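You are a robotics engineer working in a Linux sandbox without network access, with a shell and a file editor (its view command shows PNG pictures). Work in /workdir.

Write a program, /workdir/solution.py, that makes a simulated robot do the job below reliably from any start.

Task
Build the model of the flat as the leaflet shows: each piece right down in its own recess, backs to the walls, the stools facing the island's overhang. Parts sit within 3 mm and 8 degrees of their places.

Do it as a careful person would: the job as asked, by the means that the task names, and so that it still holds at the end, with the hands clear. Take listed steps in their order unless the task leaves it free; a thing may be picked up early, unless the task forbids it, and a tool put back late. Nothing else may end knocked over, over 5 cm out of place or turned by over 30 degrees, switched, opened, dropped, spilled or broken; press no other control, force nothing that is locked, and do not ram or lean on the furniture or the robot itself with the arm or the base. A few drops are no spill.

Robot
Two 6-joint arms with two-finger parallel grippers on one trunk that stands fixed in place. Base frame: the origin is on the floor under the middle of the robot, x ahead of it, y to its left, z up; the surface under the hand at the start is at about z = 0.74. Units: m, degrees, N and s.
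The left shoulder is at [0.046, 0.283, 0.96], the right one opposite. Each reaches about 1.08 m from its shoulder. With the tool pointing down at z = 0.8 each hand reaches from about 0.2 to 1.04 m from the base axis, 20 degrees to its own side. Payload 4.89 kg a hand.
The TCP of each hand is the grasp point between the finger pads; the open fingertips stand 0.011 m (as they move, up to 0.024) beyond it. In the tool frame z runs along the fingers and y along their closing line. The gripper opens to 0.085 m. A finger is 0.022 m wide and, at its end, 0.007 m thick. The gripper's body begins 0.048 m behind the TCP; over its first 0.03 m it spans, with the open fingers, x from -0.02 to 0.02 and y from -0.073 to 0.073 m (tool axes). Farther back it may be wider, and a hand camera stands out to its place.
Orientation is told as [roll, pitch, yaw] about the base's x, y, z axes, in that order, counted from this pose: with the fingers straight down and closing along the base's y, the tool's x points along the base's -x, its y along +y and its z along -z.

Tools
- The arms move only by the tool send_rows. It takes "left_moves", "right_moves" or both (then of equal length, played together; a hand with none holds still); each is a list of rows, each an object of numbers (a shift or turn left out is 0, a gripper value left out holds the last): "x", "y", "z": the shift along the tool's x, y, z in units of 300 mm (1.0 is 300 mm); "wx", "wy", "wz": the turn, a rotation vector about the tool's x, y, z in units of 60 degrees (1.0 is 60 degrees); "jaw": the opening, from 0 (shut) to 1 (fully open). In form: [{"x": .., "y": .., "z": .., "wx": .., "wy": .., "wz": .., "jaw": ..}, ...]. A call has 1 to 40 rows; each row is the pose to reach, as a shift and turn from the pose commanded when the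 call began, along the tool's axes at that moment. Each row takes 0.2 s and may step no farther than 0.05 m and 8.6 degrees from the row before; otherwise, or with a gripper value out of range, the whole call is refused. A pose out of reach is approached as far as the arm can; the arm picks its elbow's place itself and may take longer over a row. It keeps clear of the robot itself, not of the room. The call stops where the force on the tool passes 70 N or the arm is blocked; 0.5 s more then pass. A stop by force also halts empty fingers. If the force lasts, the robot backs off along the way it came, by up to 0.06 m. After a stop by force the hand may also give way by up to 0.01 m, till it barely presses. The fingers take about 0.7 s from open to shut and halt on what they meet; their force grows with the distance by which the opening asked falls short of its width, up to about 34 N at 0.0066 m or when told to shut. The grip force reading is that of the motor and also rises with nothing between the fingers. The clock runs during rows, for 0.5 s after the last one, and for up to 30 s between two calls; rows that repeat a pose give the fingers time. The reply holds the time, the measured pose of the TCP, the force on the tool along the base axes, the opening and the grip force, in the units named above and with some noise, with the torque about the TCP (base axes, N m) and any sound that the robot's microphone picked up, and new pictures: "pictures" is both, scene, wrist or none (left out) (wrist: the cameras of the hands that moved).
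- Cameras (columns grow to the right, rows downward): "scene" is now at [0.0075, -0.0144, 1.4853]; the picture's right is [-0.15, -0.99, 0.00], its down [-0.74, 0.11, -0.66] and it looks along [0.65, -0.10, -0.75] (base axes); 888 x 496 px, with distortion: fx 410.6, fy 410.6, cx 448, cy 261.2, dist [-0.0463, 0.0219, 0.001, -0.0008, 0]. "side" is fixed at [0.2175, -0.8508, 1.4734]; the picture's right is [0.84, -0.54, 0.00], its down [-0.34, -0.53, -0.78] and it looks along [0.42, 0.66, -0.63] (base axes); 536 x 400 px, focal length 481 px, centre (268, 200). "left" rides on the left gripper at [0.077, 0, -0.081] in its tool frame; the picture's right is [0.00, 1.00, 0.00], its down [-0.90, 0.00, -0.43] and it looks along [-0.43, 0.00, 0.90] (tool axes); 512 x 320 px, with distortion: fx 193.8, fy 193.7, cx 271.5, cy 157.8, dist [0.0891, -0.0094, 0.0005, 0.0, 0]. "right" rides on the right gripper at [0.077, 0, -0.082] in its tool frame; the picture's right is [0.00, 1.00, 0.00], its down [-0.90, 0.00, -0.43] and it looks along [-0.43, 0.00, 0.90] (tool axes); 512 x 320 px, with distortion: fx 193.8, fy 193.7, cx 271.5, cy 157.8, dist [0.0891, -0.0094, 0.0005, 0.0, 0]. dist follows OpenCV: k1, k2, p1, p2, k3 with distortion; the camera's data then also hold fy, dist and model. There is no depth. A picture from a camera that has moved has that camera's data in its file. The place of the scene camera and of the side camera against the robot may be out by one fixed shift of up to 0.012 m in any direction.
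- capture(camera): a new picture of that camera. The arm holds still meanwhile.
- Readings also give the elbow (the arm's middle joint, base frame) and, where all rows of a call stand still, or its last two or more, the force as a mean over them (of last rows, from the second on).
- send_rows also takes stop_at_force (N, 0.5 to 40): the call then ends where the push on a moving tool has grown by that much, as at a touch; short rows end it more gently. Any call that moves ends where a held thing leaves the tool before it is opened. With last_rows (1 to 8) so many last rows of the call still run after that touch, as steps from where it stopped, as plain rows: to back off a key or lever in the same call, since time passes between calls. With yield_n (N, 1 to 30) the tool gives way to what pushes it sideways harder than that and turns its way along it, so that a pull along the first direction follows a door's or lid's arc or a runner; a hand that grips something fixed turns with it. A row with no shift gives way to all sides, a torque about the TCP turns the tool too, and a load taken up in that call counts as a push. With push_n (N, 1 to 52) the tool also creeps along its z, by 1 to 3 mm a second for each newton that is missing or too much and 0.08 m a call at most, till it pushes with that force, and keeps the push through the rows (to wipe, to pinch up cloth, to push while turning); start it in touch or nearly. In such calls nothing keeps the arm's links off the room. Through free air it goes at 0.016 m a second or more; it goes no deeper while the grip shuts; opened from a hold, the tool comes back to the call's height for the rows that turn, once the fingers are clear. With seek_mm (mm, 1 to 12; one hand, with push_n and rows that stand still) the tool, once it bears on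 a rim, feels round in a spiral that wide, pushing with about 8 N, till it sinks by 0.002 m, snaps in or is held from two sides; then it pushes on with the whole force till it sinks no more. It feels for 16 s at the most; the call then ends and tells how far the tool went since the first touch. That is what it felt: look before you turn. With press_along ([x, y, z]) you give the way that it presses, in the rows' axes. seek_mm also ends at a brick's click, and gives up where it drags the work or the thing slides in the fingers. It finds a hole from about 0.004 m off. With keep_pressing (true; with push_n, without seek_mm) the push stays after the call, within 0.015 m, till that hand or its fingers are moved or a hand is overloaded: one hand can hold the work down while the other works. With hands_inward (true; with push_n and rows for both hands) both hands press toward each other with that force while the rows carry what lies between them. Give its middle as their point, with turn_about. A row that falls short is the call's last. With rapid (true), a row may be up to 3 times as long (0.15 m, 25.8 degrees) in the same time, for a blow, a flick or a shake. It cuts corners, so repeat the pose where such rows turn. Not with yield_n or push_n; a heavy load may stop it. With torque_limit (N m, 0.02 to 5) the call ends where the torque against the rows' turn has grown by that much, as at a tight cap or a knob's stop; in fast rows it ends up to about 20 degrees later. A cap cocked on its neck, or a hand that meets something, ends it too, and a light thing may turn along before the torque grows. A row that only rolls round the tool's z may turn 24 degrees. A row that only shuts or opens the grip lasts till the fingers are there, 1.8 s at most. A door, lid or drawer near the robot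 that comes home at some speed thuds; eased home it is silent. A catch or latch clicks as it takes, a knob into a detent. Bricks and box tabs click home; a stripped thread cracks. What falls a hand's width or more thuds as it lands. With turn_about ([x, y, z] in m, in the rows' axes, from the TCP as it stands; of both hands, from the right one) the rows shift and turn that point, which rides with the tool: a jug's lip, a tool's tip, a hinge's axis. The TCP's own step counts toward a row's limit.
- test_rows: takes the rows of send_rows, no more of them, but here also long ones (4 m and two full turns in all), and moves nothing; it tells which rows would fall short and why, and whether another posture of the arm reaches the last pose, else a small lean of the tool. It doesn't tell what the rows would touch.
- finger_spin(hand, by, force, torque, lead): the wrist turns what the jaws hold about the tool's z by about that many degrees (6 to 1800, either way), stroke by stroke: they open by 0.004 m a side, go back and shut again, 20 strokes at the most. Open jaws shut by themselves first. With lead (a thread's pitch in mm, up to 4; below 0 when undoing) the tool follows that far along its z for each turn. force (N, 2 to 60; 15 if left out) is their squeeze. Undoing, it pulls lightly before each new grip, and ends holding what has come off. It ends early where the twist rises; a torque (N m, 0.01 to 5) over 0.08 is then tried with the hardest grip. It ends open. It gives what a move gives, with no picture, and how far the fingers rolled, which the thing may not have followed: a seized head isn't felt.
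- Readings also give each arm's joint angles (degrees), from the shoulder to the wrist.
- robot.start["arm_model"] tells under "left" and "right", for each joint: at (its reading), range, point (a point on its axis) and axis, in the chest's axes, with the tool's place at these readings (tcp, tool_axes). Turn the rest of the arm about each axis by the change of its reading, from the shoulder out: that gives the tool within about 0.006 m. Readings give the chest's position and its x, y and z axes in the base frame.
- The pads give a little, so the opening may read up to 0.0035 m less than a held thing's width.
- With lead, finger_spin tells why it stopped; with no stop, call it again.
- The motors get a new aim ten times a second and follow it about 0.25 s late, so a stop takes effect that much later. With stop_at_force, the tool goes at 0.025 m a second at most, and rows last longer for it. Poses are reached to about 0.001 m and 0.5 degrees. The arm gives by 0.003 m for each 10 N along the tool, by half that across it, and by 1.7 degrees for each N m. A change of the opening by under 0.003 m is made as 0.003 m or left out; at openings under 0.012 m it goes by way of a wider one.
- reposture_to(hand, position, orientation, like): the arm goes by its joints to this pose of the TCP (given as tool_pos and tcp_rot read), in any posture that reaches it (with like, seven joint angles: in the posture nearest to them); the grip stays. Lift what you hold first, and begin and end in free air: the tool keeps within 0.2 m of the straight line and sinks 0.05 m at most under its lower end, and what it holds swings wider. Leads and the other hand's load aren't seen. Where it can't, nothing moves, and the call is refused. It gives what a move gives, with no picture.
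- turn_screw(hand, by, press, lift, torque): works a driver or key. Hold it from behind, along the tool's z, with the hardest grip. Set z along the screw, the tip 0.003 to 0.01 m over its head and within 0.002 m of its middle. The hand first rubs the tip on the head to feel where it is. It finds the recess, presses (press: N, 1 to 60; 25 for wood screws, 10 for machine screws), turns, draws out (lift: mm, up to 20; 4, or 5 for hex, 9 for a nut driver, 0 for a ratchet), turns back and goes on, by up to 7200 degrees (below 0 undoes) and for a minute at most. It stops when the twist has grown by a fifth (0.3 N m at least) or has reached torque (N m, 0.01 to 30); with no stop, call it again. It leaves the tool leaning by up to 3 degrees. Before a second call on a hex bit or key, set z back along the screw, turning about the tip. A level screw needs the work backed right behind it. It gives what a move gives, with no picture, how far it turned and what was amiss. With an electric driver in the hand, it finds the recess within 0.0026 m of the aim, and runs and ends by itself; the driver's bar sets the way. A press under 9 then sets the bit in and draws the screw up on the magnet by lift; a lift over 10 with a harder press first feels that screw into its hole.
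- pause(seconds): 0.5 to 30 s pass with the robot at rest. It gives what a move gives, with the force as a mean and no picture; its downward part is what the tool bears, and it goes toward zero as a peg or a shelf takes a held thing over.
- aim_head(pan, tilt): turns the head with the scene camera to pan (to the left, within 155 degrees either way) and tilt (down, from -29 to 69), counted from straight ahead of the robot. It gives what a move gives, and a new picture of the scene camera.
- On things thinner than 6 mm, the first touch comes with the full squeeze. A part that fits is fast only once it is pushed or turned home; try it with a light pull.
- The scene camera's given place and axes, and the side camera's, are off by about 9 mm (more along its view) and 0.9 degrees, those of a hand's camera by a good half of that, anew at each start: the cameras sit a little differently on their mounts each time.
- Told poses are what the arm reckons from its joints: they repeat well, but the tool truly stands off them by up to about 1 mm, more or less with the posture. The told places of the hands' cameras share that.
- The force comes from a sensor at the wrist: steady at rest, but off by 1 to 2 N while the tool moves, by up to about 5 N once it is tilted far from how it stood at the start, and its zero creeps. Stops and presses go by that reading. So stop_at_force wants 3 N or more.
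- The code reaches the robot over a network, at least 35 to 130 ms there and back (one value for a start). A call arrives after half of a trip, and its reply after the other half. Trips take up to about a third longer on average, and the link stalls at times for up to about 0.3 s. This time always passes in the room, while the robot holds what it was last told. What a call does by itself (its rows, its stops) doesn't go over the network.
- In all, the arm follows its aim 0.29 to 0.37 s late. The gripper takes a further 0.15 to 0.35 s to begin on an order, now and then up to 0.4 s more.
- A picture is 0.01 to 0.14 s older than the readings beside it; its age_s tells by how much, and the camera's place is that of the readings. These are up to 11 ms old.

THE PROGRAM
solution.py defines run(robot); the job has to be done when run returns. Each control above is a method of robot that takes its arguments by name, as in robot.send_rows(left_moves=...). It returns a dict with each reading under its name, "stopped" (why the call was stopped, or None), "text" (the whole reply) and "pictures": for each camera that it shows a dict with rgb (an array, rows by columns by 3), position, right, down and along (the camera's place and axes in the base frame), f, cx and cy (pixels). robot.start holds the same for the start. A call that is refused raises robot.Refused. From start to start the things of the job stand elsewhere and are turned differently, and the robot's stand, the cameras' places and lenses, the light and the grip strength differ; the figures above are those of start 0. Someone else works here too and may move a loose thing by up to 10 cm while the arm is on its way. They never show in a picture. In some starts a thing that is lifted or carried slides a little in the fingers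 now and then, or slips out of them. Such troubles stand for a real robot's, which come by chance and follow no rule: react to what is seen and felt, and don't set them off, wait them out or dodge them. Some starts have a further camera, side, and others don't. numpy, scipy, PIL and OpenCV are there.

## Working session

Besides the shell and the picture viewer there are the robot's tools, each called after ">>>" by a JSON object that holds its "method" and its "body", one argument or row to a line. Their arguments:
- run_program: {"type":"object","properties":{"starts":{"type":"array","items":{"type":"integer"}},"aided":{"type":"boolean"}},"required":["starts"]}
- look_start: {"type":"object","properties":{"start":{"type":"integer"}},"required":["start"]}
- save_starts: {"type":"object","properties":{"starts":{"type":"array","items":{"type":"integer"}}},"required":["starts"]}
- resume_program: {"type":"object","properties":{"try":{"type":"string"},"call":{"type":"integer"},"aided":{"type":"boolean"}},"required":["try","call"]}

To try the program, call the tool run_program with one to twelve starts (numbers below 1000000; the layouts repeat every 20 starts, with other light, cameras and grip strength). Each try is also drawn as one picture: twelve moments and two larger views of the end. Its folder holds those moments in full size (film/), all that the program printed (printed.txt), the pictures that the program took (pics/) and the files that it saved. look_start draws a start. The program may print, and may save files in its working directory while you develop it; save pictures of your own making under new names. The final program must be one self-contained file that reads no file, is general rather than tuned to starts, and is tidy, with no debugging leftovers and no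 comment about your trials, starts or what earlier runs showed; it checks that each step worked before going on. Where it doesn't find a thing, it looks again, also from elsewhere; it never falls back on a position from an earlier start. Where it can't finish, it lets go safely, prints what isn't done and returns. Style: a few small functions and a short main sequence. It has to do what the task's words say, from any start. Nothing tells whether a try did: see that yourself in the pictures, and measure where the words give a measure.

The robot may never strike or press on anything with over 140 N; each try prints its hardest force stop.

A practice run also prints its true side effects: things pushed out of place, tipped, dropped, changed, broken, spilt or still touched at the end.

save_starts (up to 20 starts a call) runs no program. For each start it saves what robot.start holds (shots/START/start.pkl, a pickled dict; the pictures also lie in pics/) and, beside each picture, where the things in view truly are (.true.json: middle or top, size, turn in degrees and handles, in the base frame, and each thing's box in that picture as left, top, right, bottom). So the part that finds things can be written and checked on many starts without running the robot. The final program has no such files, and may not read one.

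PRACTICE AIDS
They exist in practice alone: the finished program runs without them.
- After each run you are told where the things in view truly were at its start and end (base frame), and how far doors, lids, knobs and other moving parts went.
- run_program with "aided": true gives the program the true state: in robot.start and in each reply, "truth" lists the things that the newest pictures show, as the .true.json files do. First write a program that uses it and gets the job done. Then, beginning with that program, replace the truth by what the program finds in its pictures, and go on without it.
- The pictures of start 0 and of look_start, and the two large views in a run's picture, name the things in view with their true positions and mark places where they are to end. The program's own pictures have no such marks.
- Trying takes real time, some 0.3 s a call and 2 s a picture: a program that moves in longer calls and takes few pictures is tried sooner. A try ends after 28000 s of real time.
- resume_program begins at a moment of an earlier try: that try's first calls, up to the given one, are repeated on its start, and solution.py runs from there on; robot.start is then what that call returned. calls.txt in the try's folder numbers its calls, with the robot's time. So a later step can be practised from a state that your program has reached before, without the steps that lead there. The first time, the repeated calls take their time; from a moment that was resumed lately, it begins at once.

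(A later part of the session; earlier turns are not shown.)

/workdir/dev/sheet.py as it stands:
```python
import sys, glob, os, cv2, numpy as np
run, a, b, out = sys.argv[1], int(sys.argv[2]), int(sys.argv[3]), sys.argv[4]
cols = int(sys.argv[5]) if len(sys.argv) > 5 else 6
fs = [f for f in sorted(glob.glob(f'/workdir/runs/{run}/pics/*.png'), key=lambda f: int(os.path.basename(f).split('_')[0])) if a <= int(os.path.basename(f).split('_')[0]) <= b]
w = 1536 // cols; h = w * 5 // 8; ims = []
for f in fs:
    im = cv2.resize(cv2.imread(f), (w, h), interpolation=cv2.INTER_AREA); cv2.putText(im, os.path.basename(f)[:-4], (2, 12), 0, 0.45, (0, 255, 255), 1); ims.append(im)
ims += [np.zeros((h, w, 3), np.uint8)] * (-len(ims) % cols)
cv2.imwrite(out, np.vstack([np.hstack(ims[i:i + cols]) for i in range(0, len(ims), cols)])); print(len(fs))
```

View /workdir/view/e025.png

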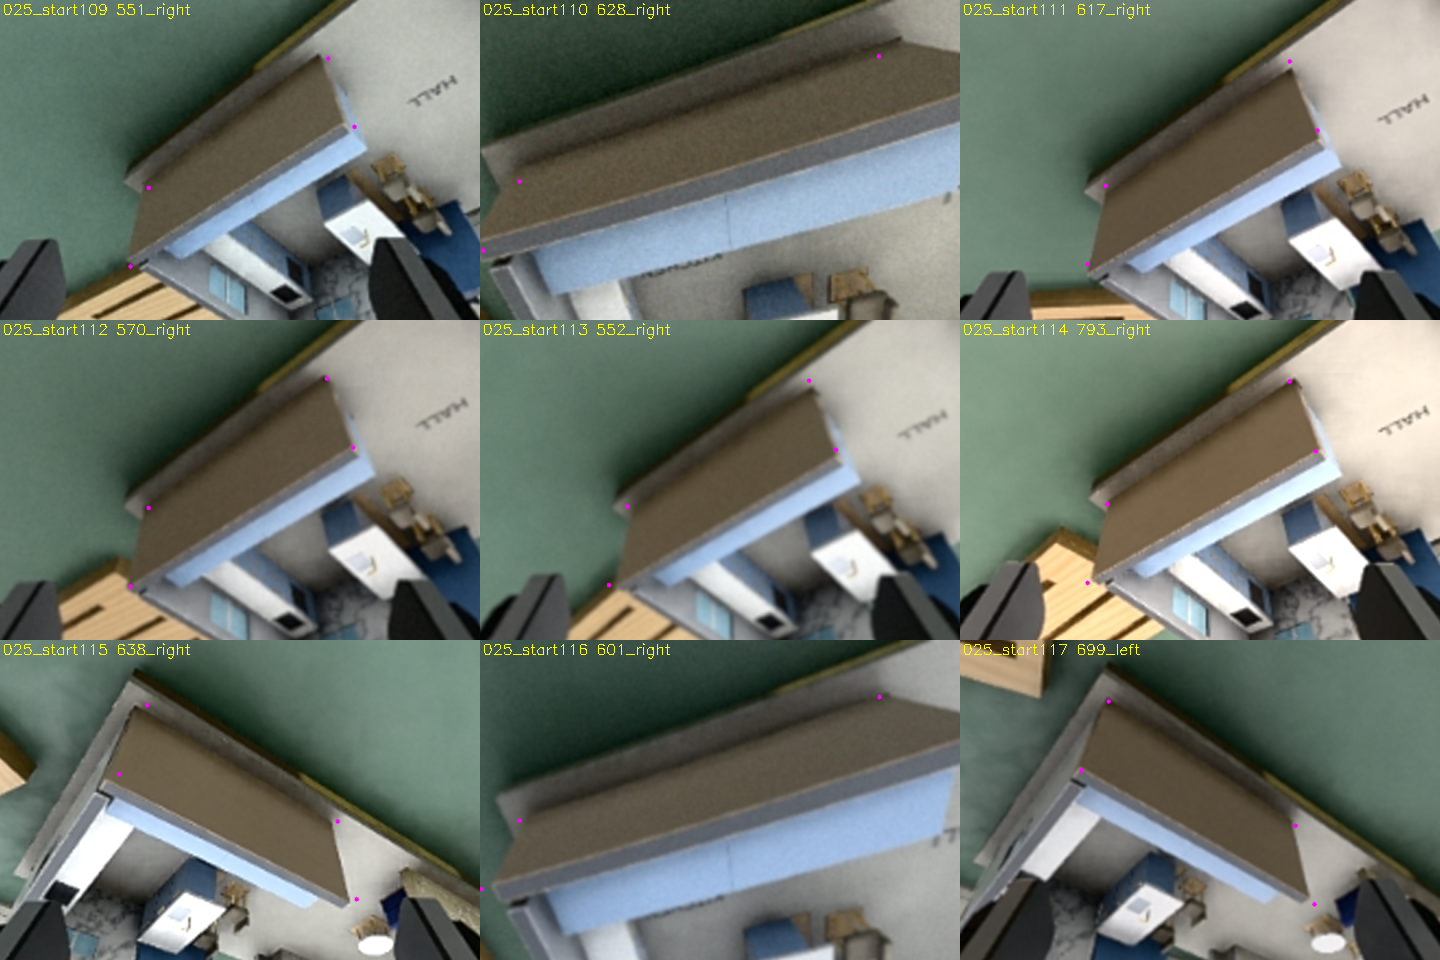

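```bash
cd /workdir; python dev/sheet.py 025_start117 345 480 view/s117.png 8; python dev/sheet.py 025_start115 410 500 view/s115.png 7
```

```text
34
25
```

View /workdir/view/s117.png

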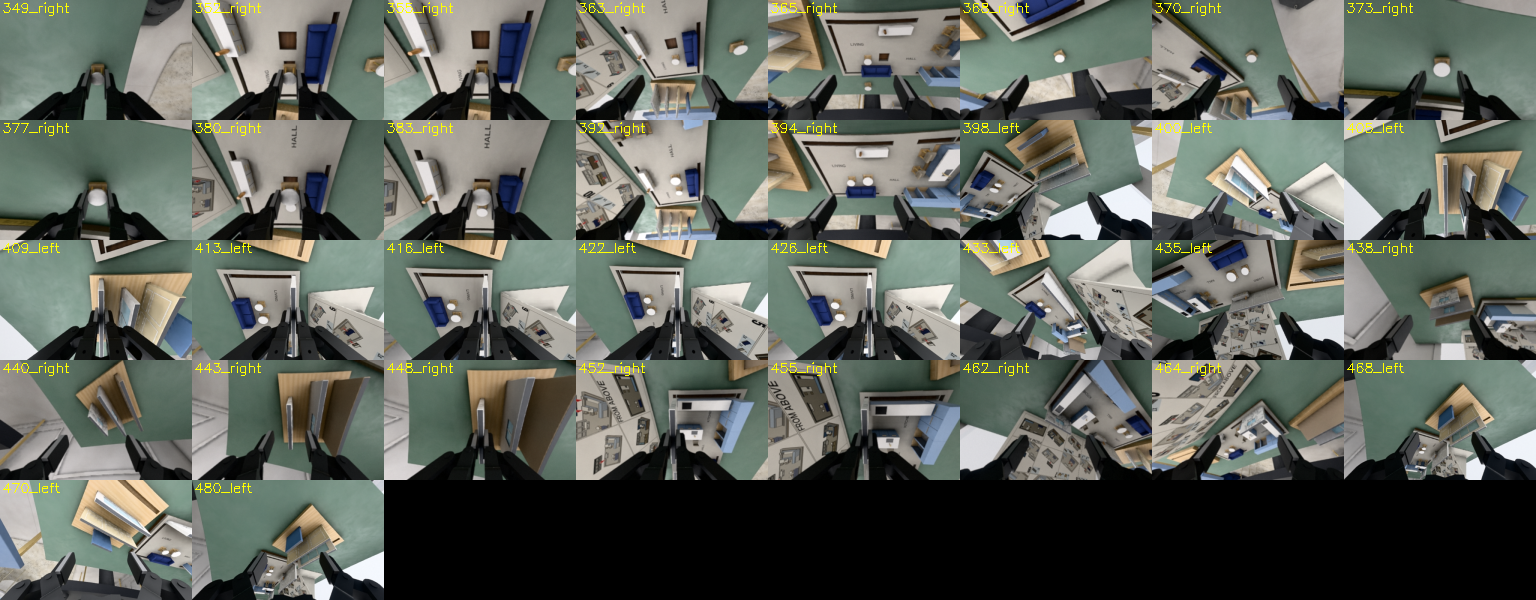

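View /workdir/view/s115.png

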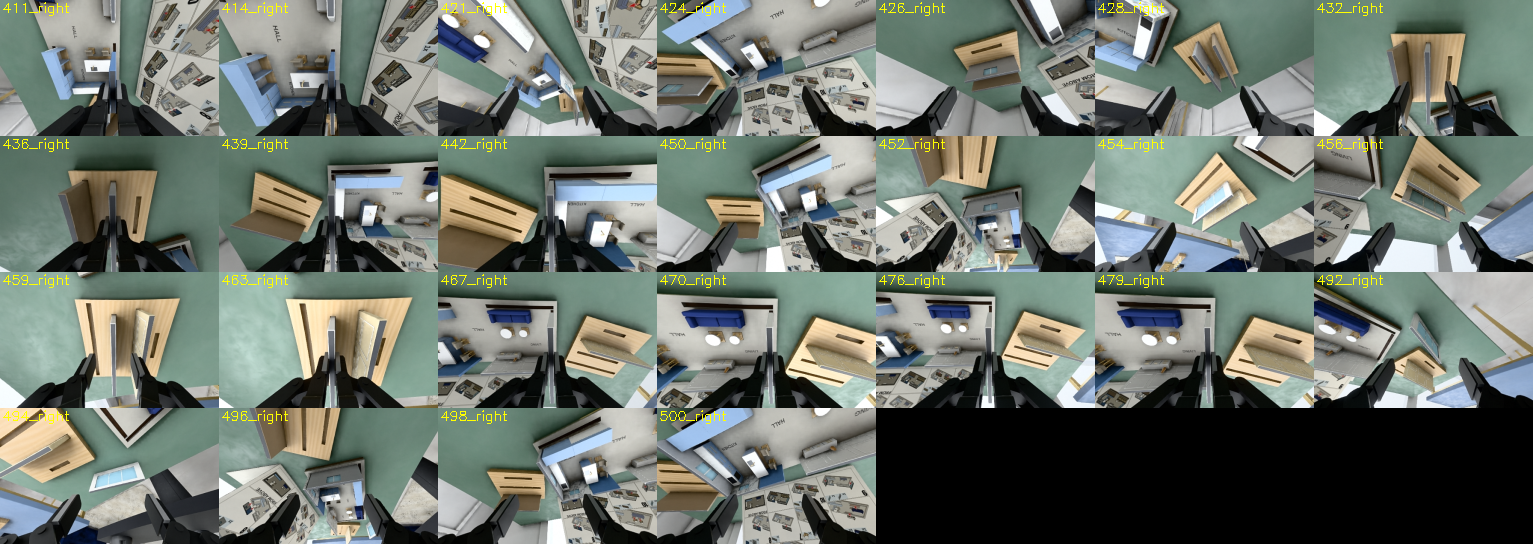

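```bash
cd /workdir; python dev/sheet.py 025_start117 466 520 view/s117.png 4; sed -n '420,470p' runs/025_start117/calls.txt | tr '\n' ';'
```

```text
21
420 888.9 s send_rows;421 888.9 s capture;422 898.4 s send_rows;423 899.4 s send_rows;424 903.5 s send_rows;425 906.2 s send_rows;426 907.4 s send_rows;427 909.4 s send_rows;428 911.2 s send_rows;429 912.4 s send_rows;430 915.4 s send_rows;431 915.4 s capture;432 919.7 s send_rows;433 919.8 s capture;434 926.6 s send_rows;435 930.6 s send_rows;436 930.6 s capture;437 935.0 s send_rows;438 935.0 s capture;439 939.1 s send_rows;440 939.2 s capture;441 943.5 s send_rows;442 943.6 s capture;443 947.4 s send_rows;444 947.4 s capture;445 951.8 s send_rows;446 951.8 s capture;447 955.1 s send_rows;448 955.2 s capture;449 959.5 s send_rows;450 959.6 s capture;451 965.8 s send_rows;452 965.9 s capture;453 970.2 s send_rows;454 970.3 s capture;455 974.1 s send_rows;456 974.2 s capture;457 978.6 s send_rows;458 978.6 s capture;459 982.6 s send_rows;460 982.7 s capture;461 987.1 s send_rows;462 987.1 s capture;463 991.7 s send_rows;464 991.8 s capture;465 996.1 s send_rows;466 996.2 s capture;467 1002.7 s send_rows;468 1002.7 s capture;469 1007.1 s send_rows;470 1007.1 s capture;
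```

View /workdir/view/s117.png

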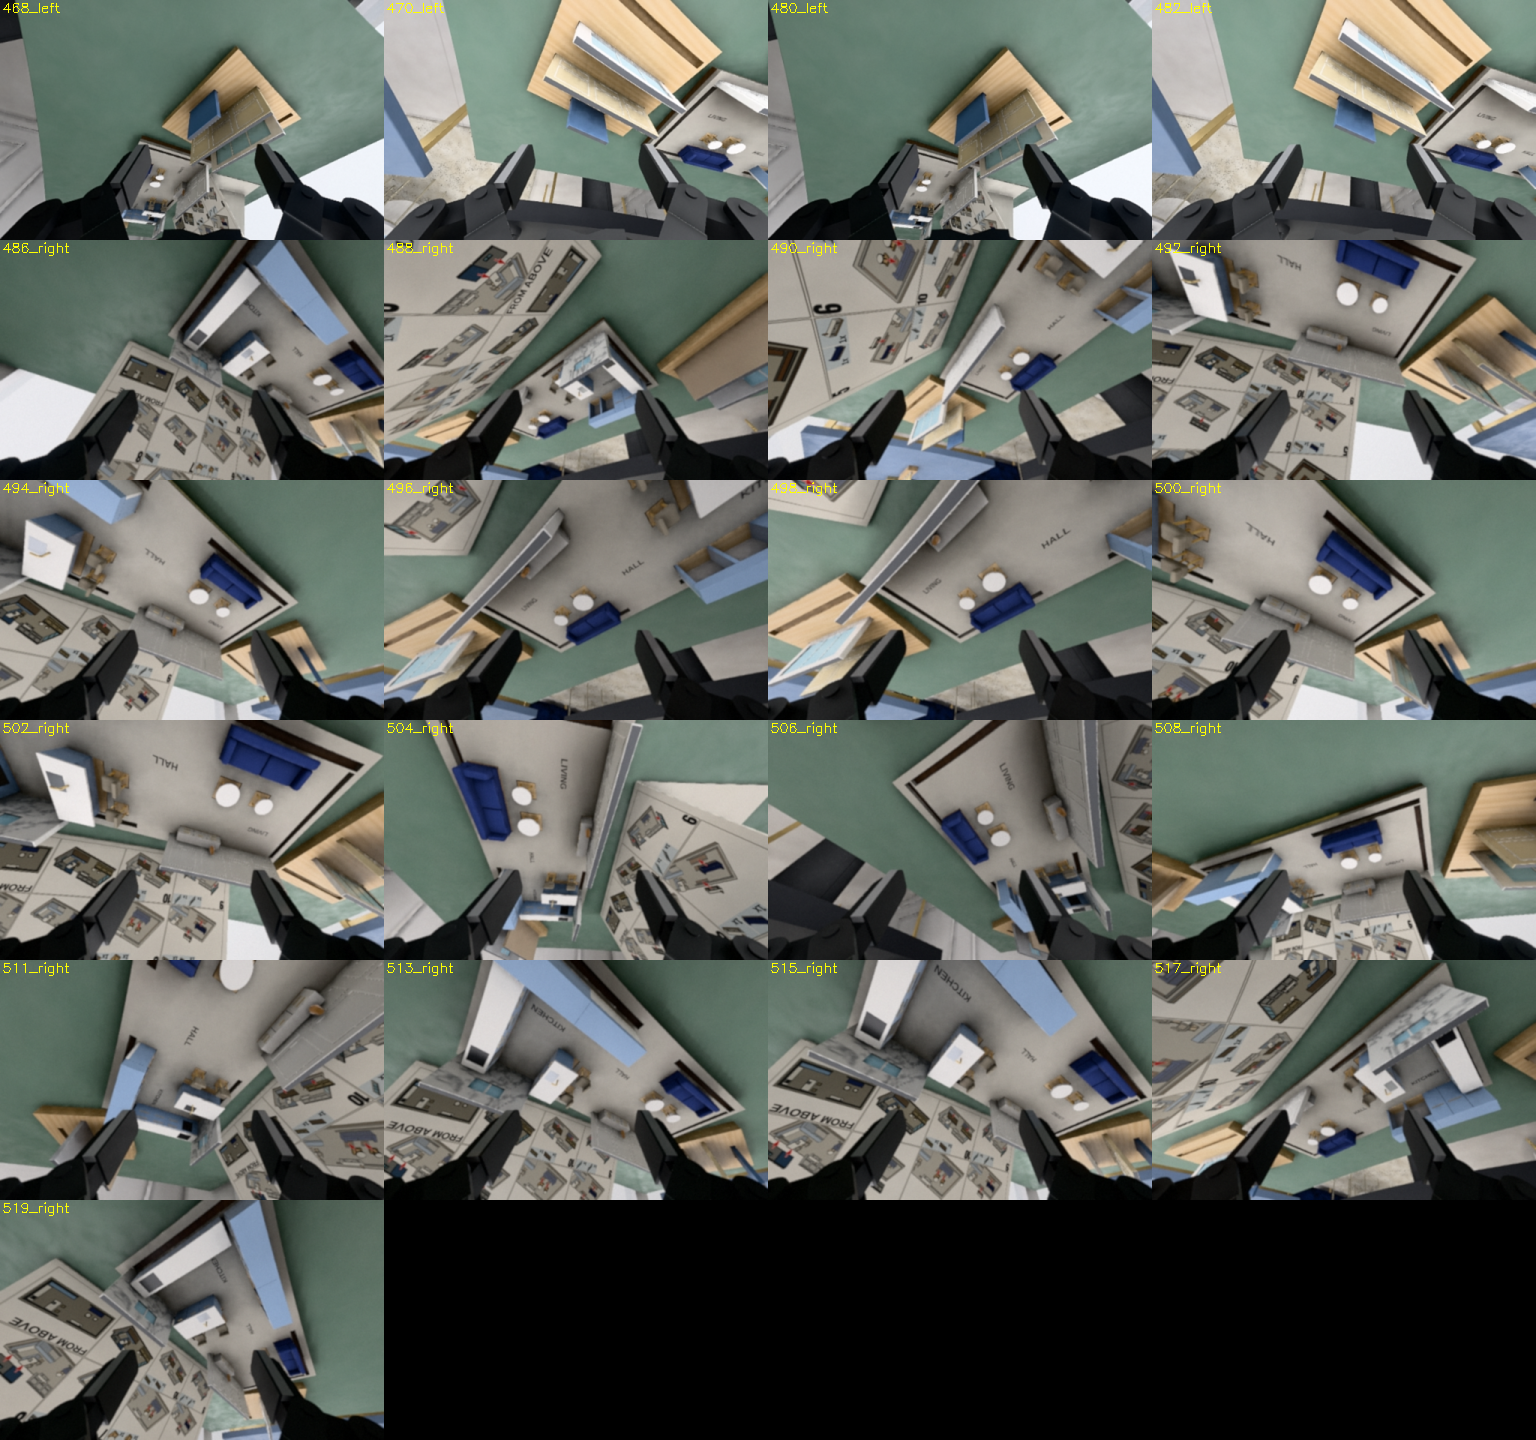

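```bash
cd /workdir; python dev/sheet.py 025_start117 521 600 view/s117.png 5; sed -n '405,424p' runs/025_start117/calls.txt | tr '\n' ';'
```

```text
21
405 851.8 s send_rows;406 854.3 s send_rows;407 854.4 s capture;408 858.5 s send_rows;409 862.1 s send_rows;410 864.5 s send_rows;411 865.8 s send_rows;412 867.4 s send_rows;413 870.5 s send_rows;414 870.5 s capture;415 874.9 s send_rows;416 874.9 s capture;417 881.2 s send_rows;418 884.5 s send_rows;419 884.5 s capture;420 888.9 s send_rows;421 888.9 s capture;422 898.4 s send_rows;423 899.4 s send_rows;424 903.5 s send_rows;
```

View /workdir/view/s117.png

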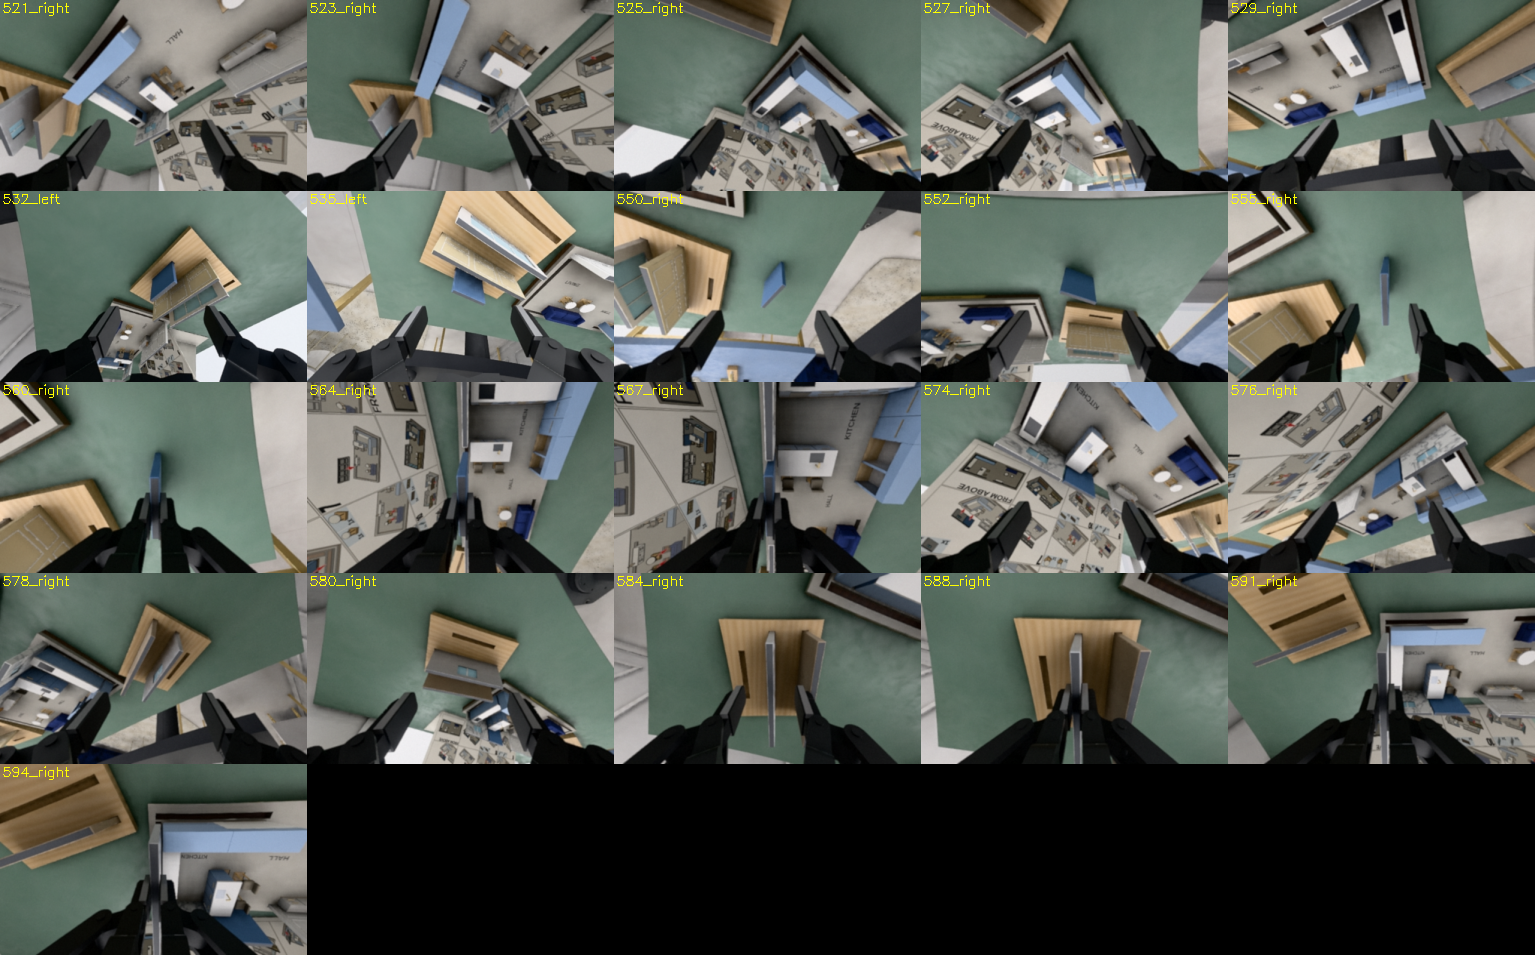

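>>> {"method": "run_program", "body": {
  "starts": [118,119,120,121,122,123,124,125,126]
}}

```text
start 118: the program ran to its end; ended at 1172 s after 557 calls; force stops 0; side effects: none; picture: runs/026_start118/film.png
truly, at the start (base frame, m): model base middle [0.618, -0.141, 0.751], turned -91.0 degrees; model hob unit middle [0.445, -0.468, 0.761], turned -176.0 degrees; model fridge unit middle [0.498, -0.615, 0.772], turned -95.0 degrees; model island middle [0.414, -0.163, 0.768], turned 12.0 degrees; model stool middle [0.482, -0.146, 0.762], turned -56.0 degrees; model stool middle [0.435, 0.009, 0.762], turned 70.0 degrees; model tv unit middle [0.444, 0.065, 0.761], turned -17.0 degrees; model sofa middle [0.502, 0.141, 0.758], turned -10.0 degrees; large model table middle [0.496, 0.364, 0.752], turned -43.0 degrees; small model table middle [0.465, -0.22, 0.754], turned -57.0 degrees; model balcony wall middle [0.708, 0.206, 0.792], turned -91.0 degrees; model window wall middle [0.749, -0.498, 0.792], turned -121.0 degrees; panelled model wall middle [0.758, 0.206, 0.792], turned -91.0 degrees; blue model wall middle [0.608, 0.207, 0.792], turned -91.0 degrees; marble model wall middle [0.706, -0.472, 0.792], turned -121.0 degrees; cream model wall middle [0.658, 0.207, 0.792], turned -91.0 degrees
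truly, at the end (base frame, m): model base middle [0.617, -0.141, 0.751], turned -91.0 degrees; model hob unit middle [0.629, -0.329, 0.775], turned 179.0 degrees; model fridge unit middle [0.549, -0.267, 0.786], turned 89.0 degrees; model island middle [0.657, -0.239, 0.782], turned -1.0 degrees; model stool middle [0.678, -0.204, 0.776], turned -1.0 degrees; model stool middle [0.634, -0.204, 0.776], turned -1.0 degrees; model tv unit middle [0.689, -0.082, 0.775], turned -91.0 degrees; model sofa middle [0.556, -0.045, 0.772], turned 89.0 degrees; large model table middle [0.604, -0.069, 0.766], turned 179.0 degrees; small model table middle [0.603, -0.019, 0.768], turned -3.0 degrees; model balcony wall middle [0.62, 0.065, 0.794], turned 179.0 degrees; model window wall middle [0.614, -0.347, 0.794], turned 179.0 degrees; panelled model wall middle [0.705, -0.031, 0.794], turned -91.0 degrees; blue model wall middle [0.702, -0.218, 0.794], turned -91.0 degrees; marble model wall middle [0.701, -0.304, 0.794], turned 89.0 degrees; cream model wall middle [0.533, -0.019, 0.794], turned -91.0 degrees
All pieces sit in their recesses.

start 119: the program ran to its end; ended at 1181 s after 554 calls; force stops 0; side effects: none; picture: runs/026_start119/film.png
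truly, at the start (base frame, m): model base middle [0.56, -0.145, 0.751], turned -87.0 degrees; model hob unit middle [0.345, -0.552, 0.761], turned -81.0 degrees; model fridge unit middle [0.355, -0.388, 0.772], turned -97.0 degrees; model island middle [0.38, -0.242, 0.768], turned -37.0 degrees; model stool middle [0.341, -0.064, 0.762], turned 145.0 degrees; model stool middle [0.349, 0.059, 0.762], turned 46.0 degrees; model tv unit middle [0.354, 0.249, 0.761], turned 140.0 degrees; model sofa middle [0.469, 0.15, 0.758], turned 14.0 degrees; large model table middle [0.397, -0.039, 0.752], turned 4.0 degrees; small model table middle [0.329, -0.152, 0.754], turned -97.0 degrees; model balcony wall middle [0.684, 0.23, 0.792], turned -92.0 degrees; model window wall middle [0.684, -0.513, 0.792], turned -81.0 degrees; panelled model wall middle [0.734, 0.228, 0.792], turned -92.0 degrees; blue model wall middle [0.584, 0.234, 0.792], turned -92.0 degrees; marble model wall middle [0.634, -0.521, 0.792], turned -81.0 degrees; cream model wall middle [0.634, 0.232, 0.792], turned -92.0 degrees
truly, at the end (base frame, m): model base middle [0.56, -0.145, 0.751], turned -87.0 degrees; model hob unit middle [0.585, -0.331, 0.775], turned -177.0 degrees; model fridge unit middle [0.501, -0.275, 0.786], turned 93.0 degrees; model island middle [0.606, -0.24, 0.782], turned 3.0 degrees; model stool middle [0.581, -0.206, 0.776], turned 4.0 degrees; model stool middle [0.625, -0.204, 0.776], turned 3.0 degrees; model tv unit middle [0.627, -0.082, 0.775], turned -87.0 degrees; model sofa middle [0.492, -0.053, 0.772], turned 93.0 degrees; large model table middle [0.542, -0.074, 0.766], turned -87.0 degrees; small model table middle [0.537, -0.024, 0.768], turned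 -87.0 degrees; model balcony wall middle [0.548, 0.061, 0.794], turned -177.0 degrees; model window wall middle [0.571, -0.35, 0.794], turned 3.0 degrees; panelled model wall middle [0.64, -0.029, 0.794], turned -87.0 degrees; blue model wall middle [0.65, -0.215, 0.794], turned -87.0 degrees; marble model wall middle [0.655, -0.302, 0.794], turned -87.0 degrees; cream model wall middle [0.467, -0.03, 0.794], turned -87.0 degrees
All pieces sit in their recesses.

start 120: the program ran to its end; ended at 1237 s after 574 calls; force stops 0; side effects: none; picture: runs/026_start120/film.png
truly, at the start (base frame, m): model base middle [0.665, -0.151, 0.751], turned -87.0 degrees; model hob unit middle [0.433, -0.194, 0.761], turned -102.0 degrees; model fridge unit middle [0.503, -0.416, 0.772], turned 103.0 degrees; model island middle [0.502, -0.19, 0.768], turned -89.0 degrees; model stool middle [0.494, -0.108, 0.762], turned 66.0 degrees; model stool middle [0.435, 0.032, 0.762], turned 142.0 degrees; model tv unit middle [0.467, 0.14, 0.761], turned -79.0 degrees; model sofa middle [0.533, 0.196, 0.758], turned 79.0 degrees; large model table middle [0.437, -0.053, 0.752], turned 134.0 degrees; small model table middle [0.518, -0.034, 0.754], turned -132.0 degrees; model balcony wall middle [0.749, 0.221, 0.792], turned -108.0 degrees; model window wall middle [0.752, -0.534, 0.792], turned -67.0 degrees; panelled model wall middle [0.797, 0.205, 0.792], turned -108.0 degrees; blue model wall middle [0.654, 0.252, 0.792], turned -108.0 degrees; marble model wall middle [0.706, -0.553, 0.792], turned -67.0 degrees; cream model wall middle [0.702, 0.236, 0.792], turned -108.0 degrees
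truly, at the end (base frame, m): model base middle [0.665, -0.151, 0.751], turned -87.0 degrees; model hob unit middle [0.688, -0.338, 0.775], turned -177.0 degrees; model fridge unit middle [0.605, -0.28, 0.786], turned 93.0 degrees; model island middle [0.71, -0.247, 0.782], turned 3.0 degrees; model stool middle [0.729, -0.21, 0.776], turned 3.0 degrees; model stool middle [0.685, -0.212, 0.776], turned 3.0 degrees; model tv unit middle [0.733, -0.088, 0.775], turned -87.0 degrees; model sofa middle [0.598, -0.059, 0.772], turned 93.0 degrees; large model table middle [0.648, -0.08, 0.766], turned -177.0 degrees; small model table middle [0.643, -0.03, 0.768], turned -86.0 degrees; model balcony wall middle [0.656, 0.054, 0.794], turned -177.0 degrees; model window wall middle [0.674, -0.357, 0.794], turned 3.0 degrees; panelled model wall middle [0.746, -0.036, 0.794], turned 93.0 degrees; blue model wall middle [0.755, -0.223, 0.794], turned -87.0 degrees; marble model wall middle [0.759, -0.309, 0.794], turned -87.0 degrees; cream model wall middle [0.574, -0.035, 0.794], turned -87.0 degrees
All pieces sit in their recesses.

start 121: the program ran to its end; ended at 2028 s after 917 calls; force stops 0; side effects: none; picture: runs/026_start121/film.png
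truly, at the start (base frame, m): model base middle [0.68, -0.103, 0.751], turned -91.0 degrees; model hob unit middle [0.583, -0.419, 0.761], turned 163.0 degrees; model fridge unit middle [0.606, -0.55, 0.772], turned -40.0 degrees; model island middle [0.455, -0.199, 0.768], turned -83.0 degrees; model stool middle [0.442, -0.102, 0.762], turned 54.0 degrees; model stool middle [0.429, 0.077, 0.762], turned 160.0 degrees; model tv unit middle [0.515, 0.349, 0.761], turned 140.0 degrees; model sofa middle [0.483, 0.037, 0.758], turned -92.0 degrees; large model table middle [0.828, 0.221, 0.752], turned -164.0 degrees; small model table middle [0.524, -0.126, 0.754], turned 2.0 degrees; model balcony wall middle [0.69, 0.255, 0.792], turned -90.0 degrees; model window wall middle [0.808, -0.464, 0.792], turned -83.0 degrees; panelled model wall middle [0.74, 0.255, 0.792], turned -90.0 degrees; blue model wall middle [0.59, 0.255, 0.792], turned -90.0 degrees; marble model wall middle [0.758, -0.47, 0.792], turned -83.0 degrees; cream model wall middle [0.64, 0.255, 0.792], turned -90.0 degrees
truly, at the end (base frame, m): model base middle [0.68, -0.103, 0.751], turned -91.0 degrees; model hob unit middle [0.692, -0.291, 0.775], turned 179.0 degrees; model fridge unit middle [0.612, -0.229, 0.786], turned 89.0 degrees; model island middle [0.719, -0.201, 0.782], turned -1.0 degrees; model stool middle [0.697, -0.166, 0.776], turned -1.0 degrees; model stool middle [0.741, -0.166, 0.776], turned -1.0 degrees; model tv unit middle [0.751, -0.044, 0.775], turned -90.0 degrees; model sofa middle [0.619, -0.006, 0.772], turned 89.0 degrees; large model table middle [0.668, -0.031, 0.766], turned 89.0 degrees; small model table middle [0.666, 0.019, 0.768], turned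 -1.0 degrees; model balcony wall middle [0.683, 0.102, 0.794], turned 179.0 degrees; model window wall middle [0.676, -0.31, 0.794], turned -1.0 degrees; panelled model wall middle [0.768, 0.007, 0.794], turned -91.0 degrees; blue model wall middle [0.765, -0.18, 0.794], turned -91.0 degrees; marble model wall middle [0.764, -0.267, 0.794], turned 89.0 degrees; cream model wall middle [0.596, 0.019, 0.794], turned -91.0 degrees
Setback with the sofa: it is no longer where it was.
Setback with the balcony wall: it or its recess is not to be made out.
Setback with the cream wall: the fingers did not shut on it.
Setback with the cream wall: it does not go into its recess.
All pieces sit in their recesses.

start 122: the program ran to its end; ended at 1199 s after 554 calls; force stops 0; side effects: none; picture: runs/026_start122/film.png
truly, at the start (base frame, m): model base middle [0.644, -0.149, 0.751], turned -86.0 degrees; model hob unit middle [0.422, -0.343, 0.761], turned 125.0 degrees; model fridge unit middle [0.479, -0.512, 0.772], turned -1.0 degrees; model island middle [0.431, -0.21, 0.768], turned -165.0 degrees; model stool middle [0.492, -0.121, 0.762], turned 4.0 degrees; model stool middle [0.443, -0.045, 0.762], turned -113.0 degrees; model tv unit middle [0.478, 0.295, 0.761], turned 171.0 degrees; model sofa middle [0.399, 0.075, 0.758], turned -36.0 degrees; large model table middle [0.489, 0.181, 0.752], turned 47.0 degrees; small model table middle [0.412, -0.15, 0.754], turned 129.0 degrees; model balcony wall middle [0.705, 0.252, 0.792], turned -67.0 degrees; model window wall middle [0.704, -0.514, 0.792], turned -68.0 degrees; panelled model wall middle [0.751, 0.271, 0.792], turned -67.0 degrees; blue model wall middle [0.613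, 0.213, 0.792], turned -67.0 degrees; marble model wall middle [0.658, -0.533, 0.792], turned -68.0 degrees; cream model wall middle [0.659, 0.233, 0.792], turned -67.0 degrees
truly, at the end (base frame, m): model base middle [0.643, -0.149, 0.751], turned -87.0 degrees; model hob unit middle [0.669, -0.335, 0.775], turned -177.0 degrees; model fridge unit middle [0.585, -0.278, 0.786], turned 93.0 degrees; model island middle [0.69, -0.243, 0.782], turned 4.0 degrees; model stool middle [0.665, -0.209, 0.776], turned 4.0 degrees; model stool middle [0.709, -0.206, 0.776], turned 4.0 degrees; model tv unit middle [0.71, -0.085, 0.775], turned -86.0 degrees; model sofa middle [0.576, -0.057, 0.772], turned 93.0 degrees; large model table middle [0.626, -0.078, 0.766], turned 93.0 degrees; small model table middle [0.62, -0.028, 0.768], turned -175.0 degrees; model balcony wall middle [0.631, 0.057, 0.794], turned 4.0 degrees; model window wall middle [0.655, -0.354, 0.794], turned 4.0 degrees; panelled model wall middle [0.723, -0.032, 0.794], turned -87.0 degrees; blue model wall middle [0.734, -0.219, 0.794], turned -86.0 degrees; marble model wall middle [0.739, -0.305, 0.794], turned -86.0 degrees; cream model wall middle [0.551, -0.033, 0.794], turned -87.0 degrees
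All pieces sit in their recesses.

start 123: the program ran to its end; ended at 1178 s after 582 calls; force stops 0; side effects: none; picture: runs/026_start123/film.png
truly, at the start (base frame, m): model base middle [0.645, -0.306, 0.751], turned -91.0 degrees; model hob unit middle [0.555, -0.646, 0.761], turned -45.0 degrees; model fridge unit middle [0.517, -0.743, 0.772], turned 2.0 degrees; model island middle [0.501, -0.292, 0.768], turned -94.0 degrees; model stool middle [0.476, -0.156, 0.762], turned 86.0 degrees; model stool middle [0.441, -0.266, 0.762], turned 175.0 degrees; model tv unit middle [0.511, 0.112, 0.761], turned 1.0 degrees; model sofa middle [0.466, -0.021, 0.758], turned -112.0 degrees; large model table middle [0.544, 0.052, 0.752], turned 58.0 degrees; small model table middle [0.435, -0.112, 0.754], turned -30.0 degrees; model balcony wall middle [0.752, 0.078, 0.792], turned -123.0 degrees; model window wall middle [0.722, -0.667, 0.792], turned -91.0 degrees; panelled model wall middle [0.794, 0.051, 0.792], turned -123.0 degrees; blue model wall middle [0.667, 0.132, 0.792], turned -123.0 degrees; marble model wall middle [0.672, -0.666, 0.792], turned -91.0 degrees; cream model wall middle [0.709, 0.105, 0.792], turned -123.0 degrees
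truly, at the end (base frame, m): model base middle [0.645, -0.306, 0.751], turned -91.0 degrees; model hob unit middle [0.656, -0.493, 0.775], turned 179.0 degrees; model fridge unit middle [0.577, -0.431, 0.786], turned 89.0 degrees; model island middle [0.683, -0.404, 0.782], turned -1.0 degrees; model stool middle [0.661, -0.368, 0.776], turned -1.0 degrees; model stool middle [0.705, -0.369, 0.776], turned -1.0 degrees; model tv unit middle [0.716, -0.247, 0.775], turned -91.0 degrees; model sofa middle [0.584, -0.208, 0.772], turned 89.0 degrees; large model table middle [0.633, -0.234, 0.766], turned 89.0 degrees; small model table middle [0.631, -0.184, 0.768], turned 0.0 degrees; model balcony wall middle [0.648, -0.1, 0.794], turned 179.0 degrees; model window wall middle [0.64, -0.512, 0.794], turned -1.0 degrees; panelled model wall middle [0.733, -0.197, 0.794], turned -91.0 degrees; blue model wall middle [0.729, -0.382, 0.794], turned 89.0 degrees; marble model wall middle [0.728, -0.469, 0.794], turned -91.0 degrees; cream model wall middle [0.561, -0.183, 0.794], turned -91.0 degrees
Setback with the sofa: it is no longer where it was.
All pieces sit in their recesses.

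start 124: the program ran to its end; ended at 1127 s after 547 calls; force stops 0; side effects: none; picture: runs/026_start124/film.png
truly, at the start (base frame, m): model base middle [0.679, -0.244, 0.751], turned -89.0 degrees; model hob unit middle [0.462, -0.363, 0.761], turned -177.0 degrees; model fridge unit middle [0.502, -0.6, 0.772], turned -34.0 degrees; model island middle [0.477, -0.275, 0.768], turned -79.0 degrees; model stool middle [0.467, -0.155, 0.762], turned -114.0 degrees; model stool middle [0.489, -0.2, 0.762], turned 144.0 degrees; model tv unit middle [0.468, 0.044, 0.761], turned -84.0 degrees; model sofa middle [0.485, 0.222, 0.758], turned -82.0 degrees; large model table middle [0.523, -0.13, 0.752], turned -167.0 degrees; small model table middle [0.418, -0.054, 0.754], turned 107.0 degrees; model balcony wall middle [0.682, 0.141, 0.792], turned -77.0 degrees; model window wall middle [0.7, -0.636, 0.792], turned -90.0 degrees; panelled model wall middle [0.73, 0.152, 0.792], turned -77.0 degrees; blue model wall middle [0.584, 0.119, 0.792], turned -77.0 degrees; marble model wall middle [0.65, -0.636, 0.792], turned -90.0 degrees; cream model wall middle [0.633, 0.13, 0.792], turned -77.0 degrees
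truly, at the end (base frame, m): model base middle [0.678, -0.245, 0.751], turned -89.0 degrees; model hob unit middle [0.695, -0.431, 0.775], turned -179.0 degrees; model fridge unit middle [0.614, -0.371, 0.786], turned 91.0 degrees; model island middle [0.72, -0.342, 0.782], turned 1.0 degrees; model stool middle [0.697, -0.306, 0.776], turned 1.0 degrees; model stool middle [0.741, -0.305, 0.776], turned 1.0 degrees; model tv unit middle [0.748, -0.184, 0.775], turned -89.0 degrees; model sofa middle [0.615, -0.149, 0.772], turned 91.0 degrees; large model table middle [0.664, -0.173, 0.766], turned -89.0 degrees; small model table middle [0.661, -0.123, 0.768], turned -177.0 degrees; model balcony wall middle [0.676, -0.038, 0.794], turned -179.0 degrees; model window wall middle [0.681, -0.45, 0.794], turned 1.0 degrees; panelled model wall middle [0.764, -0.133, 0.794], turned -89.0 degrees; blue model wall middle [0.765, -0.318, 0.794], turned 91.0 degrees; marble model wall middle [0.766, -0.405, 0.794], turned -89.0 degrees; cream model wall middle [0.592, -0.125, 0.794], turned -89.0 degrees
All pieces sit in their recesses.

start 125: the program ran to its end; ended at 1251 s after 594 calls; force stops 0; side effects: none; picture: runs/026_start125/film.png
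truly, at the start (base frame, m): model base middle [0.624, -0.309, 0.751], turned -88.0 degrees; model hob unit middle [0.431, -0.435, 0.761], turned -37.0 degrees; model fridge unit middle [0.425, -0.644, 0.772], turned -54.0 degrees; model island middle [0.397, -0.315, 0.768], turned 119.0 degrees; model stool middle [0.475, -0.213, 0.762], turned 65.0 degrees; model stool middle [0.43, -0.137, 0.762], turned -11.0 degrees; model tv unit middle [0.452, 0.156, 0.761], turned 90.0 degrees; model sofa middle [0.463, 0.022, 0.758], turned 131.0 degrees; large model table middle [0.379, -0.028, 0.752], turned -60.0 degrees; small model table middle [0.466, -0.263, 0.754], turned 99.0 degrees; model balcony wall middle [0.686, 0.07, 0.792], turned -106.0 degrees; model window wall middle [0.581, -0.688, 0.792], turned -92.0 degrees; panelled model wall middle [0.734, 0.056, 0.792], turned -106.0 degrees; blue model wall middle [0.59, 0.097, 0.792], turned -106.0 degrees; marble model wall middle [0.531, -0.686, 0.792], turned -92.0 degrees; cream model wall middle [0.638, 0.083, 0.792], turned -106.0 degrees
truly, at the end (base frame, m): model base middle [0.624, -0.309, 0.751], turned -88.0 degrees; model hob unit middle [0.647, -0.496, 0.775], turned -178.0 degrees; model fridge unit middle [0.564, -0.438, 0.786], turned 92.0 degrees; model island middle [0.669, -0.405, 0.782], turned 2.0 degrees; model stool middle [0.644, -0.37, 0.776], turned 3.0 degrees; model stool middle [0.688, -0.368, 0.776], turned 3.0 degrees; model tv unit middle [0.692, -0.246, 0.775], turned -87.0 degrees; model sofa middle [0.558, -0.216, 0.772], turned 92.0 degrees; large model table middle [0.607, -0.238, 0.766], turned 2.0 degrees; small model table middle [0.603, -0.188, 0.768],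 turned -177.0 degrees; model balcony wall middle [0.615, -0.103, 0.794], turned -178.0 degrees; model window wall middle [0.632, -0.515, 0.794], turned 2.0 degrees; panelled model wall middle [0.706, -0.194, 0.794], turned -88.0 degrees; blue model wall middle [0.713, -0.38, 0.794], turned 93.0 degrees; marble model wall middle [0.716, -0.467, 0.794], turned -87.0 degrees; cream model wall middle [0.533, -0.192, 0.794], turned -88.0 degrees
Setback with the sofa: it slipped out of the fingers.
All pieces sit in their recesses.

start 126: the program ran to its end; ended at 1731 s after 800 calls; force stops 0; side effects: none; picture: runs/026_start126/film.png
truly, at the start (base frame, m): model base middle [0.673, -0.099, 0.751], turned -87.0 degrees; model hob unit middle [0.489, -0.321, 0.761], turned -75.0 degrees; model fridge unit middle [0.523, -0.55, 0.772], turned 10.0 degrees; model island middle [0.49, -0.14, 0.768], turned -99.0 degrees; model stool middle [0.468, -0.038, 0.762], turned -88.0 degrees; model stool middle [0.495, 0.061, 0.762], turned -88.0 degrees; model tv unit middle [0.548, 0.342, 0.761], turned -147.0 degrees; model sofa middle [0.501, 0.158, 0.758], turned 111.0 degrees; large model table middle [0.448, 0.034, 0.752], turned 117.0 degrees; small model table middle [0.505, -0.217, 0.754], turned 155.0 degrees; model balcony wall middle [0.797, 0.298, 0.792], turned -64.0 degrees; model window wall middle [0.705, -0.48, 0.792], turned -86.0 degrees; panelled model wall middle [0.842, 0.32, 0.792], turned -64.0 degrees; blue model wall middle [0.707, 0.254, 0.792], turned -64.0 degrees; marble model wall middle [0.655, -0.484, 0.792], turned -86.0 degrees; cream model wall middle [0.752, 0.276, 0.792], turned -64.0 degrees
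truly, at the end (base frame, m): model base middle [0.673, -0.099, 0.751], turned -88.0 degrees; model hob unit middle [0.696, -0.285, 0.775], turned -177.0 degrees; model fridge unit middle [0.613, -0.228, 0.786], turned 92.0 degrees; model island middle [0.718, -0.195, 0.782], turned 2.0 degrees; model stool middle [0.693, -0.16, 0.776], turned 2.0 degrees; model stool middle [0.737, -0.159, 0.776], turned 3.0 degrees; model tv unit middle [0.741, -0.037, 0.775], turned -87.0 degrees; model sofa middle [0.607, -0.006, 0.772], turned 92.0 degrees; large model table middle [0.656, -0.028, 0.766], turned 92.0 degrees; small model table middle [0.651, 0.022, 0.768], turned 93.0 degrees; model balcony wall middle [0.664, 0.106, 0.794], turned 2.0 degrees; model window wall middle [0.682, -0.305, 0.794], turned 3.0 degrees; panelled model wall middle [0.754, 0.016, 0.794], turned -88.0 degrees; blue model wall middle [0.762, -0.171, 0.794], turned -87.0 degrees; marble model wall middle [0.766, -0.258, 0.794], turned 93.0 degrees; cream model wall middle [0.582, 0.018, 0.794], turned -88.0 degrees
Setback with the sofa: it is no longer where it was.
Setback with the blue wall: the fingers did not shut on it.
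Setback with the blue wall: the fingers did not shut on it.
Setback with the blue wall: the fingers did not shut on it.
All pieces sit in their recesses.
```

```bash
cd /workdir; python dev/endcheck.py <<'EOF'
118 617 -141 751 -91;629 -329 775 179;549 -267 786 89;657 -239 782 -1;678 -204 776 -1;634 -204 776 -1;689 -82 775 -91;556 -45 772 89;604 -69 766 179;603 -19 768 -3;620 65 794 179;614 -347 794 179;705 -31 794 -91;702 -218 794 -91;701 -304 794 89;533 -19 794 -91
119 560 -145 751 -87;585 -331 775 -177;501 -275 786 93;606 -240 782 3;581 -206 776 4;625 -204 776 3;627 -82 775 -87;492 -53 772 93;542 -74 766 -87;537 -24 768 -87;548 61 794 -177;571 -350 794 3;640 -29 794 -87;650 -215 794 -87;655 -302 794 -87;467 -30 794 -87
120 665 -151 751 -87;688 -338 775 -177;605 -280 786 93;710 -247 782 3;729 -210 776 3;685 -212 776 3;733 -88 775 -87;598 -59 772 93;648 -80 766 -177;643 -30 768 -86;656 54 794 -177;674 -357 794 3;746 -36 794 93;755 -223 794 -87;759 -309 794 -87;574 -35 794 -87
121 680 -103 751 -91;692 -291 775 179;612 -229 786 89;719 -201 782 -1;697 -166 776 -1;741 -166 776 -1;751 -44 775 -90;619 -6 772 89;668 -31 766 89;666 19 768 -1;683 102 794 179;676 -310 794 -1;768 7 794 -91;765 -180 794 -91;764 -267 794 89;596 19 794 -91
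122 643 -149 751 -87;669 -335 775 -177;585 -278 786 93;690 -243 782 4;665 -209 776 4;709 -206 776 4;710 -85 775 -86;576 -57 772 93;626 -78 766 93;620 -28 768 -175;631 57 794 4;655 -354 794 4;723 -32 794 -87;734 -219 794 -86;739 -305 794 -86;551 -33 794 -87
123 645 -306 751 -91;656 -493 775 179;577 -431 786 89;683 -404 782 -1;661 -368 776 -1;705 -369 776 -1;716 -247 775 -91;584 -208 772 89;633 -234 766 89;631 -184 768 0;648 -100 794 179;640 -512 794 -1;733 -197 794 -91;729 -382 794 89;728 -469 794 -91;561 -183 794 -91
124 678 -245 751 -89;695 -431 775 -179;614 -371 786 91;720 -342 782 1;697 -306 776 1;741 -305 776 1;748 -184 775 -89;615 -149 772 91;664 -173 766 -89;661 -123 768 -177;676 -38 794 -179;681 -450 794 1;764 -133 794 -89;765 -318 794 91;766 -405 794 -89;592 -125 794 -89
125 624 -309 751 -88;647 -496 775 -178;564 -438 786 92;669 -405 782 2;644 -370 776 3;688 -368 776 3;692 -246 775 -87;558 -216 772 92;607 -238 766 2;603 -188 768 -177;615 -103 794 -178;632 -515 794 2;706 -194 794 -88;713 -380 794 93;716 -467 794 -87;533 -192 794 -88
126 673 -99 751 -88;696 -285 775 -177;613 -228 786 92;718 -195 782 2;693 -160 776 2;737 -159 776 3;741 -37 775 -87;607 -6 772 92;656 -28 766 92;651 22 768 93;664 106 794 2;682 -305 794 3;754 16 794 -88;762 -171 794 -87;766 -258 794 93;582 18 794 -88
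EOF
python dev/ends.py view/e026.png <<'EOF'
026_start118 617 -141 -90.9
026_start119 560 -145 -86.9
026_start120 665 -151 -87.4
026_start121 680 -103 -91
026_start122 643 -149 -86.5
026_start123 645 -306 -91
026_start124 678 -245 -89.3
026_start125 624 -309 -87.6
026_start126 673 -99 -87.6
EOF
ls runs/026_start126/pics | grep png | awk -F_ '$1>380 {printf "%s ", $0}' | sed 's/.png//g; s/_right/r/g; s/_left/l/g'
```

```text
118 worst xy 1.2 mm (tv) z 0 mm yaw 2 deg
119 worst xy 1.1 mm (cream) z 0 mm yaw 1 deg
120 worst xy 1.3 mm (sofa) z 0 mm yaw 1 deg
121 worst xy 1.3 mm (window) z 0 mm yaw 1 deg
122 worst xy 1.4 mm (island) z 0 mm yaw 2 deg
123 worst xy 1.4 mm (island) z 0 mm yaw 1 deg
124 worst xy 1.4 mm (stool) z 0 mm yaw 2 deg
125 worst xy 0.9 mm (panelled) z 0 mm yaw 1 deg
126 worst xy 1.2 mm (tv) z 0 mm yaw 1 deg
381l 383l 386l 391l 395l 398l 405l 407l 411r 413r 417r 421r 425r 429r 436r 438r 441l 443l 454l 456l 459r 461r 463r 466r 468r 470r 472r 474r 476r 478r 480r 482r 484r 486r 488r 491r 493r 495r 497r 499r 501r 503r 506l 508l 519l 521l 524r 526r 528r 530r 533r 535r 537r 539r 541r 543r 545r 547r 549r 551r 553r 555r 557r 560r 562r 564r 566r 568r 571l 573l 584l 586l 589r 591r 593r 595r 597r 599r 601r 603r 605r 607r 610r 612r 614r 616r 618r 620r 622r 624r 626r 628r 630r 632r 635l 637l 654r 656r 659r 663r 667r 671r 678r 680r 682r 684r 687r 691r 694r 697r 705r 707r 710l 712l 715l 719l 723l 726l 734l 736l 739r 741r 745r 749r 753r 756r 763r 765r 769l 771l 774l 778l 781l 784l 791l 793l 795l 797l 799l 801l 803l 806l 809r 811r 813r 815r 817r 819r 821r 823r 825r 827r 829r 831r 833r 835r 837r 839r 841r 843r 846r 848r 850r 852r 854r 856r 858r 861r 
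```

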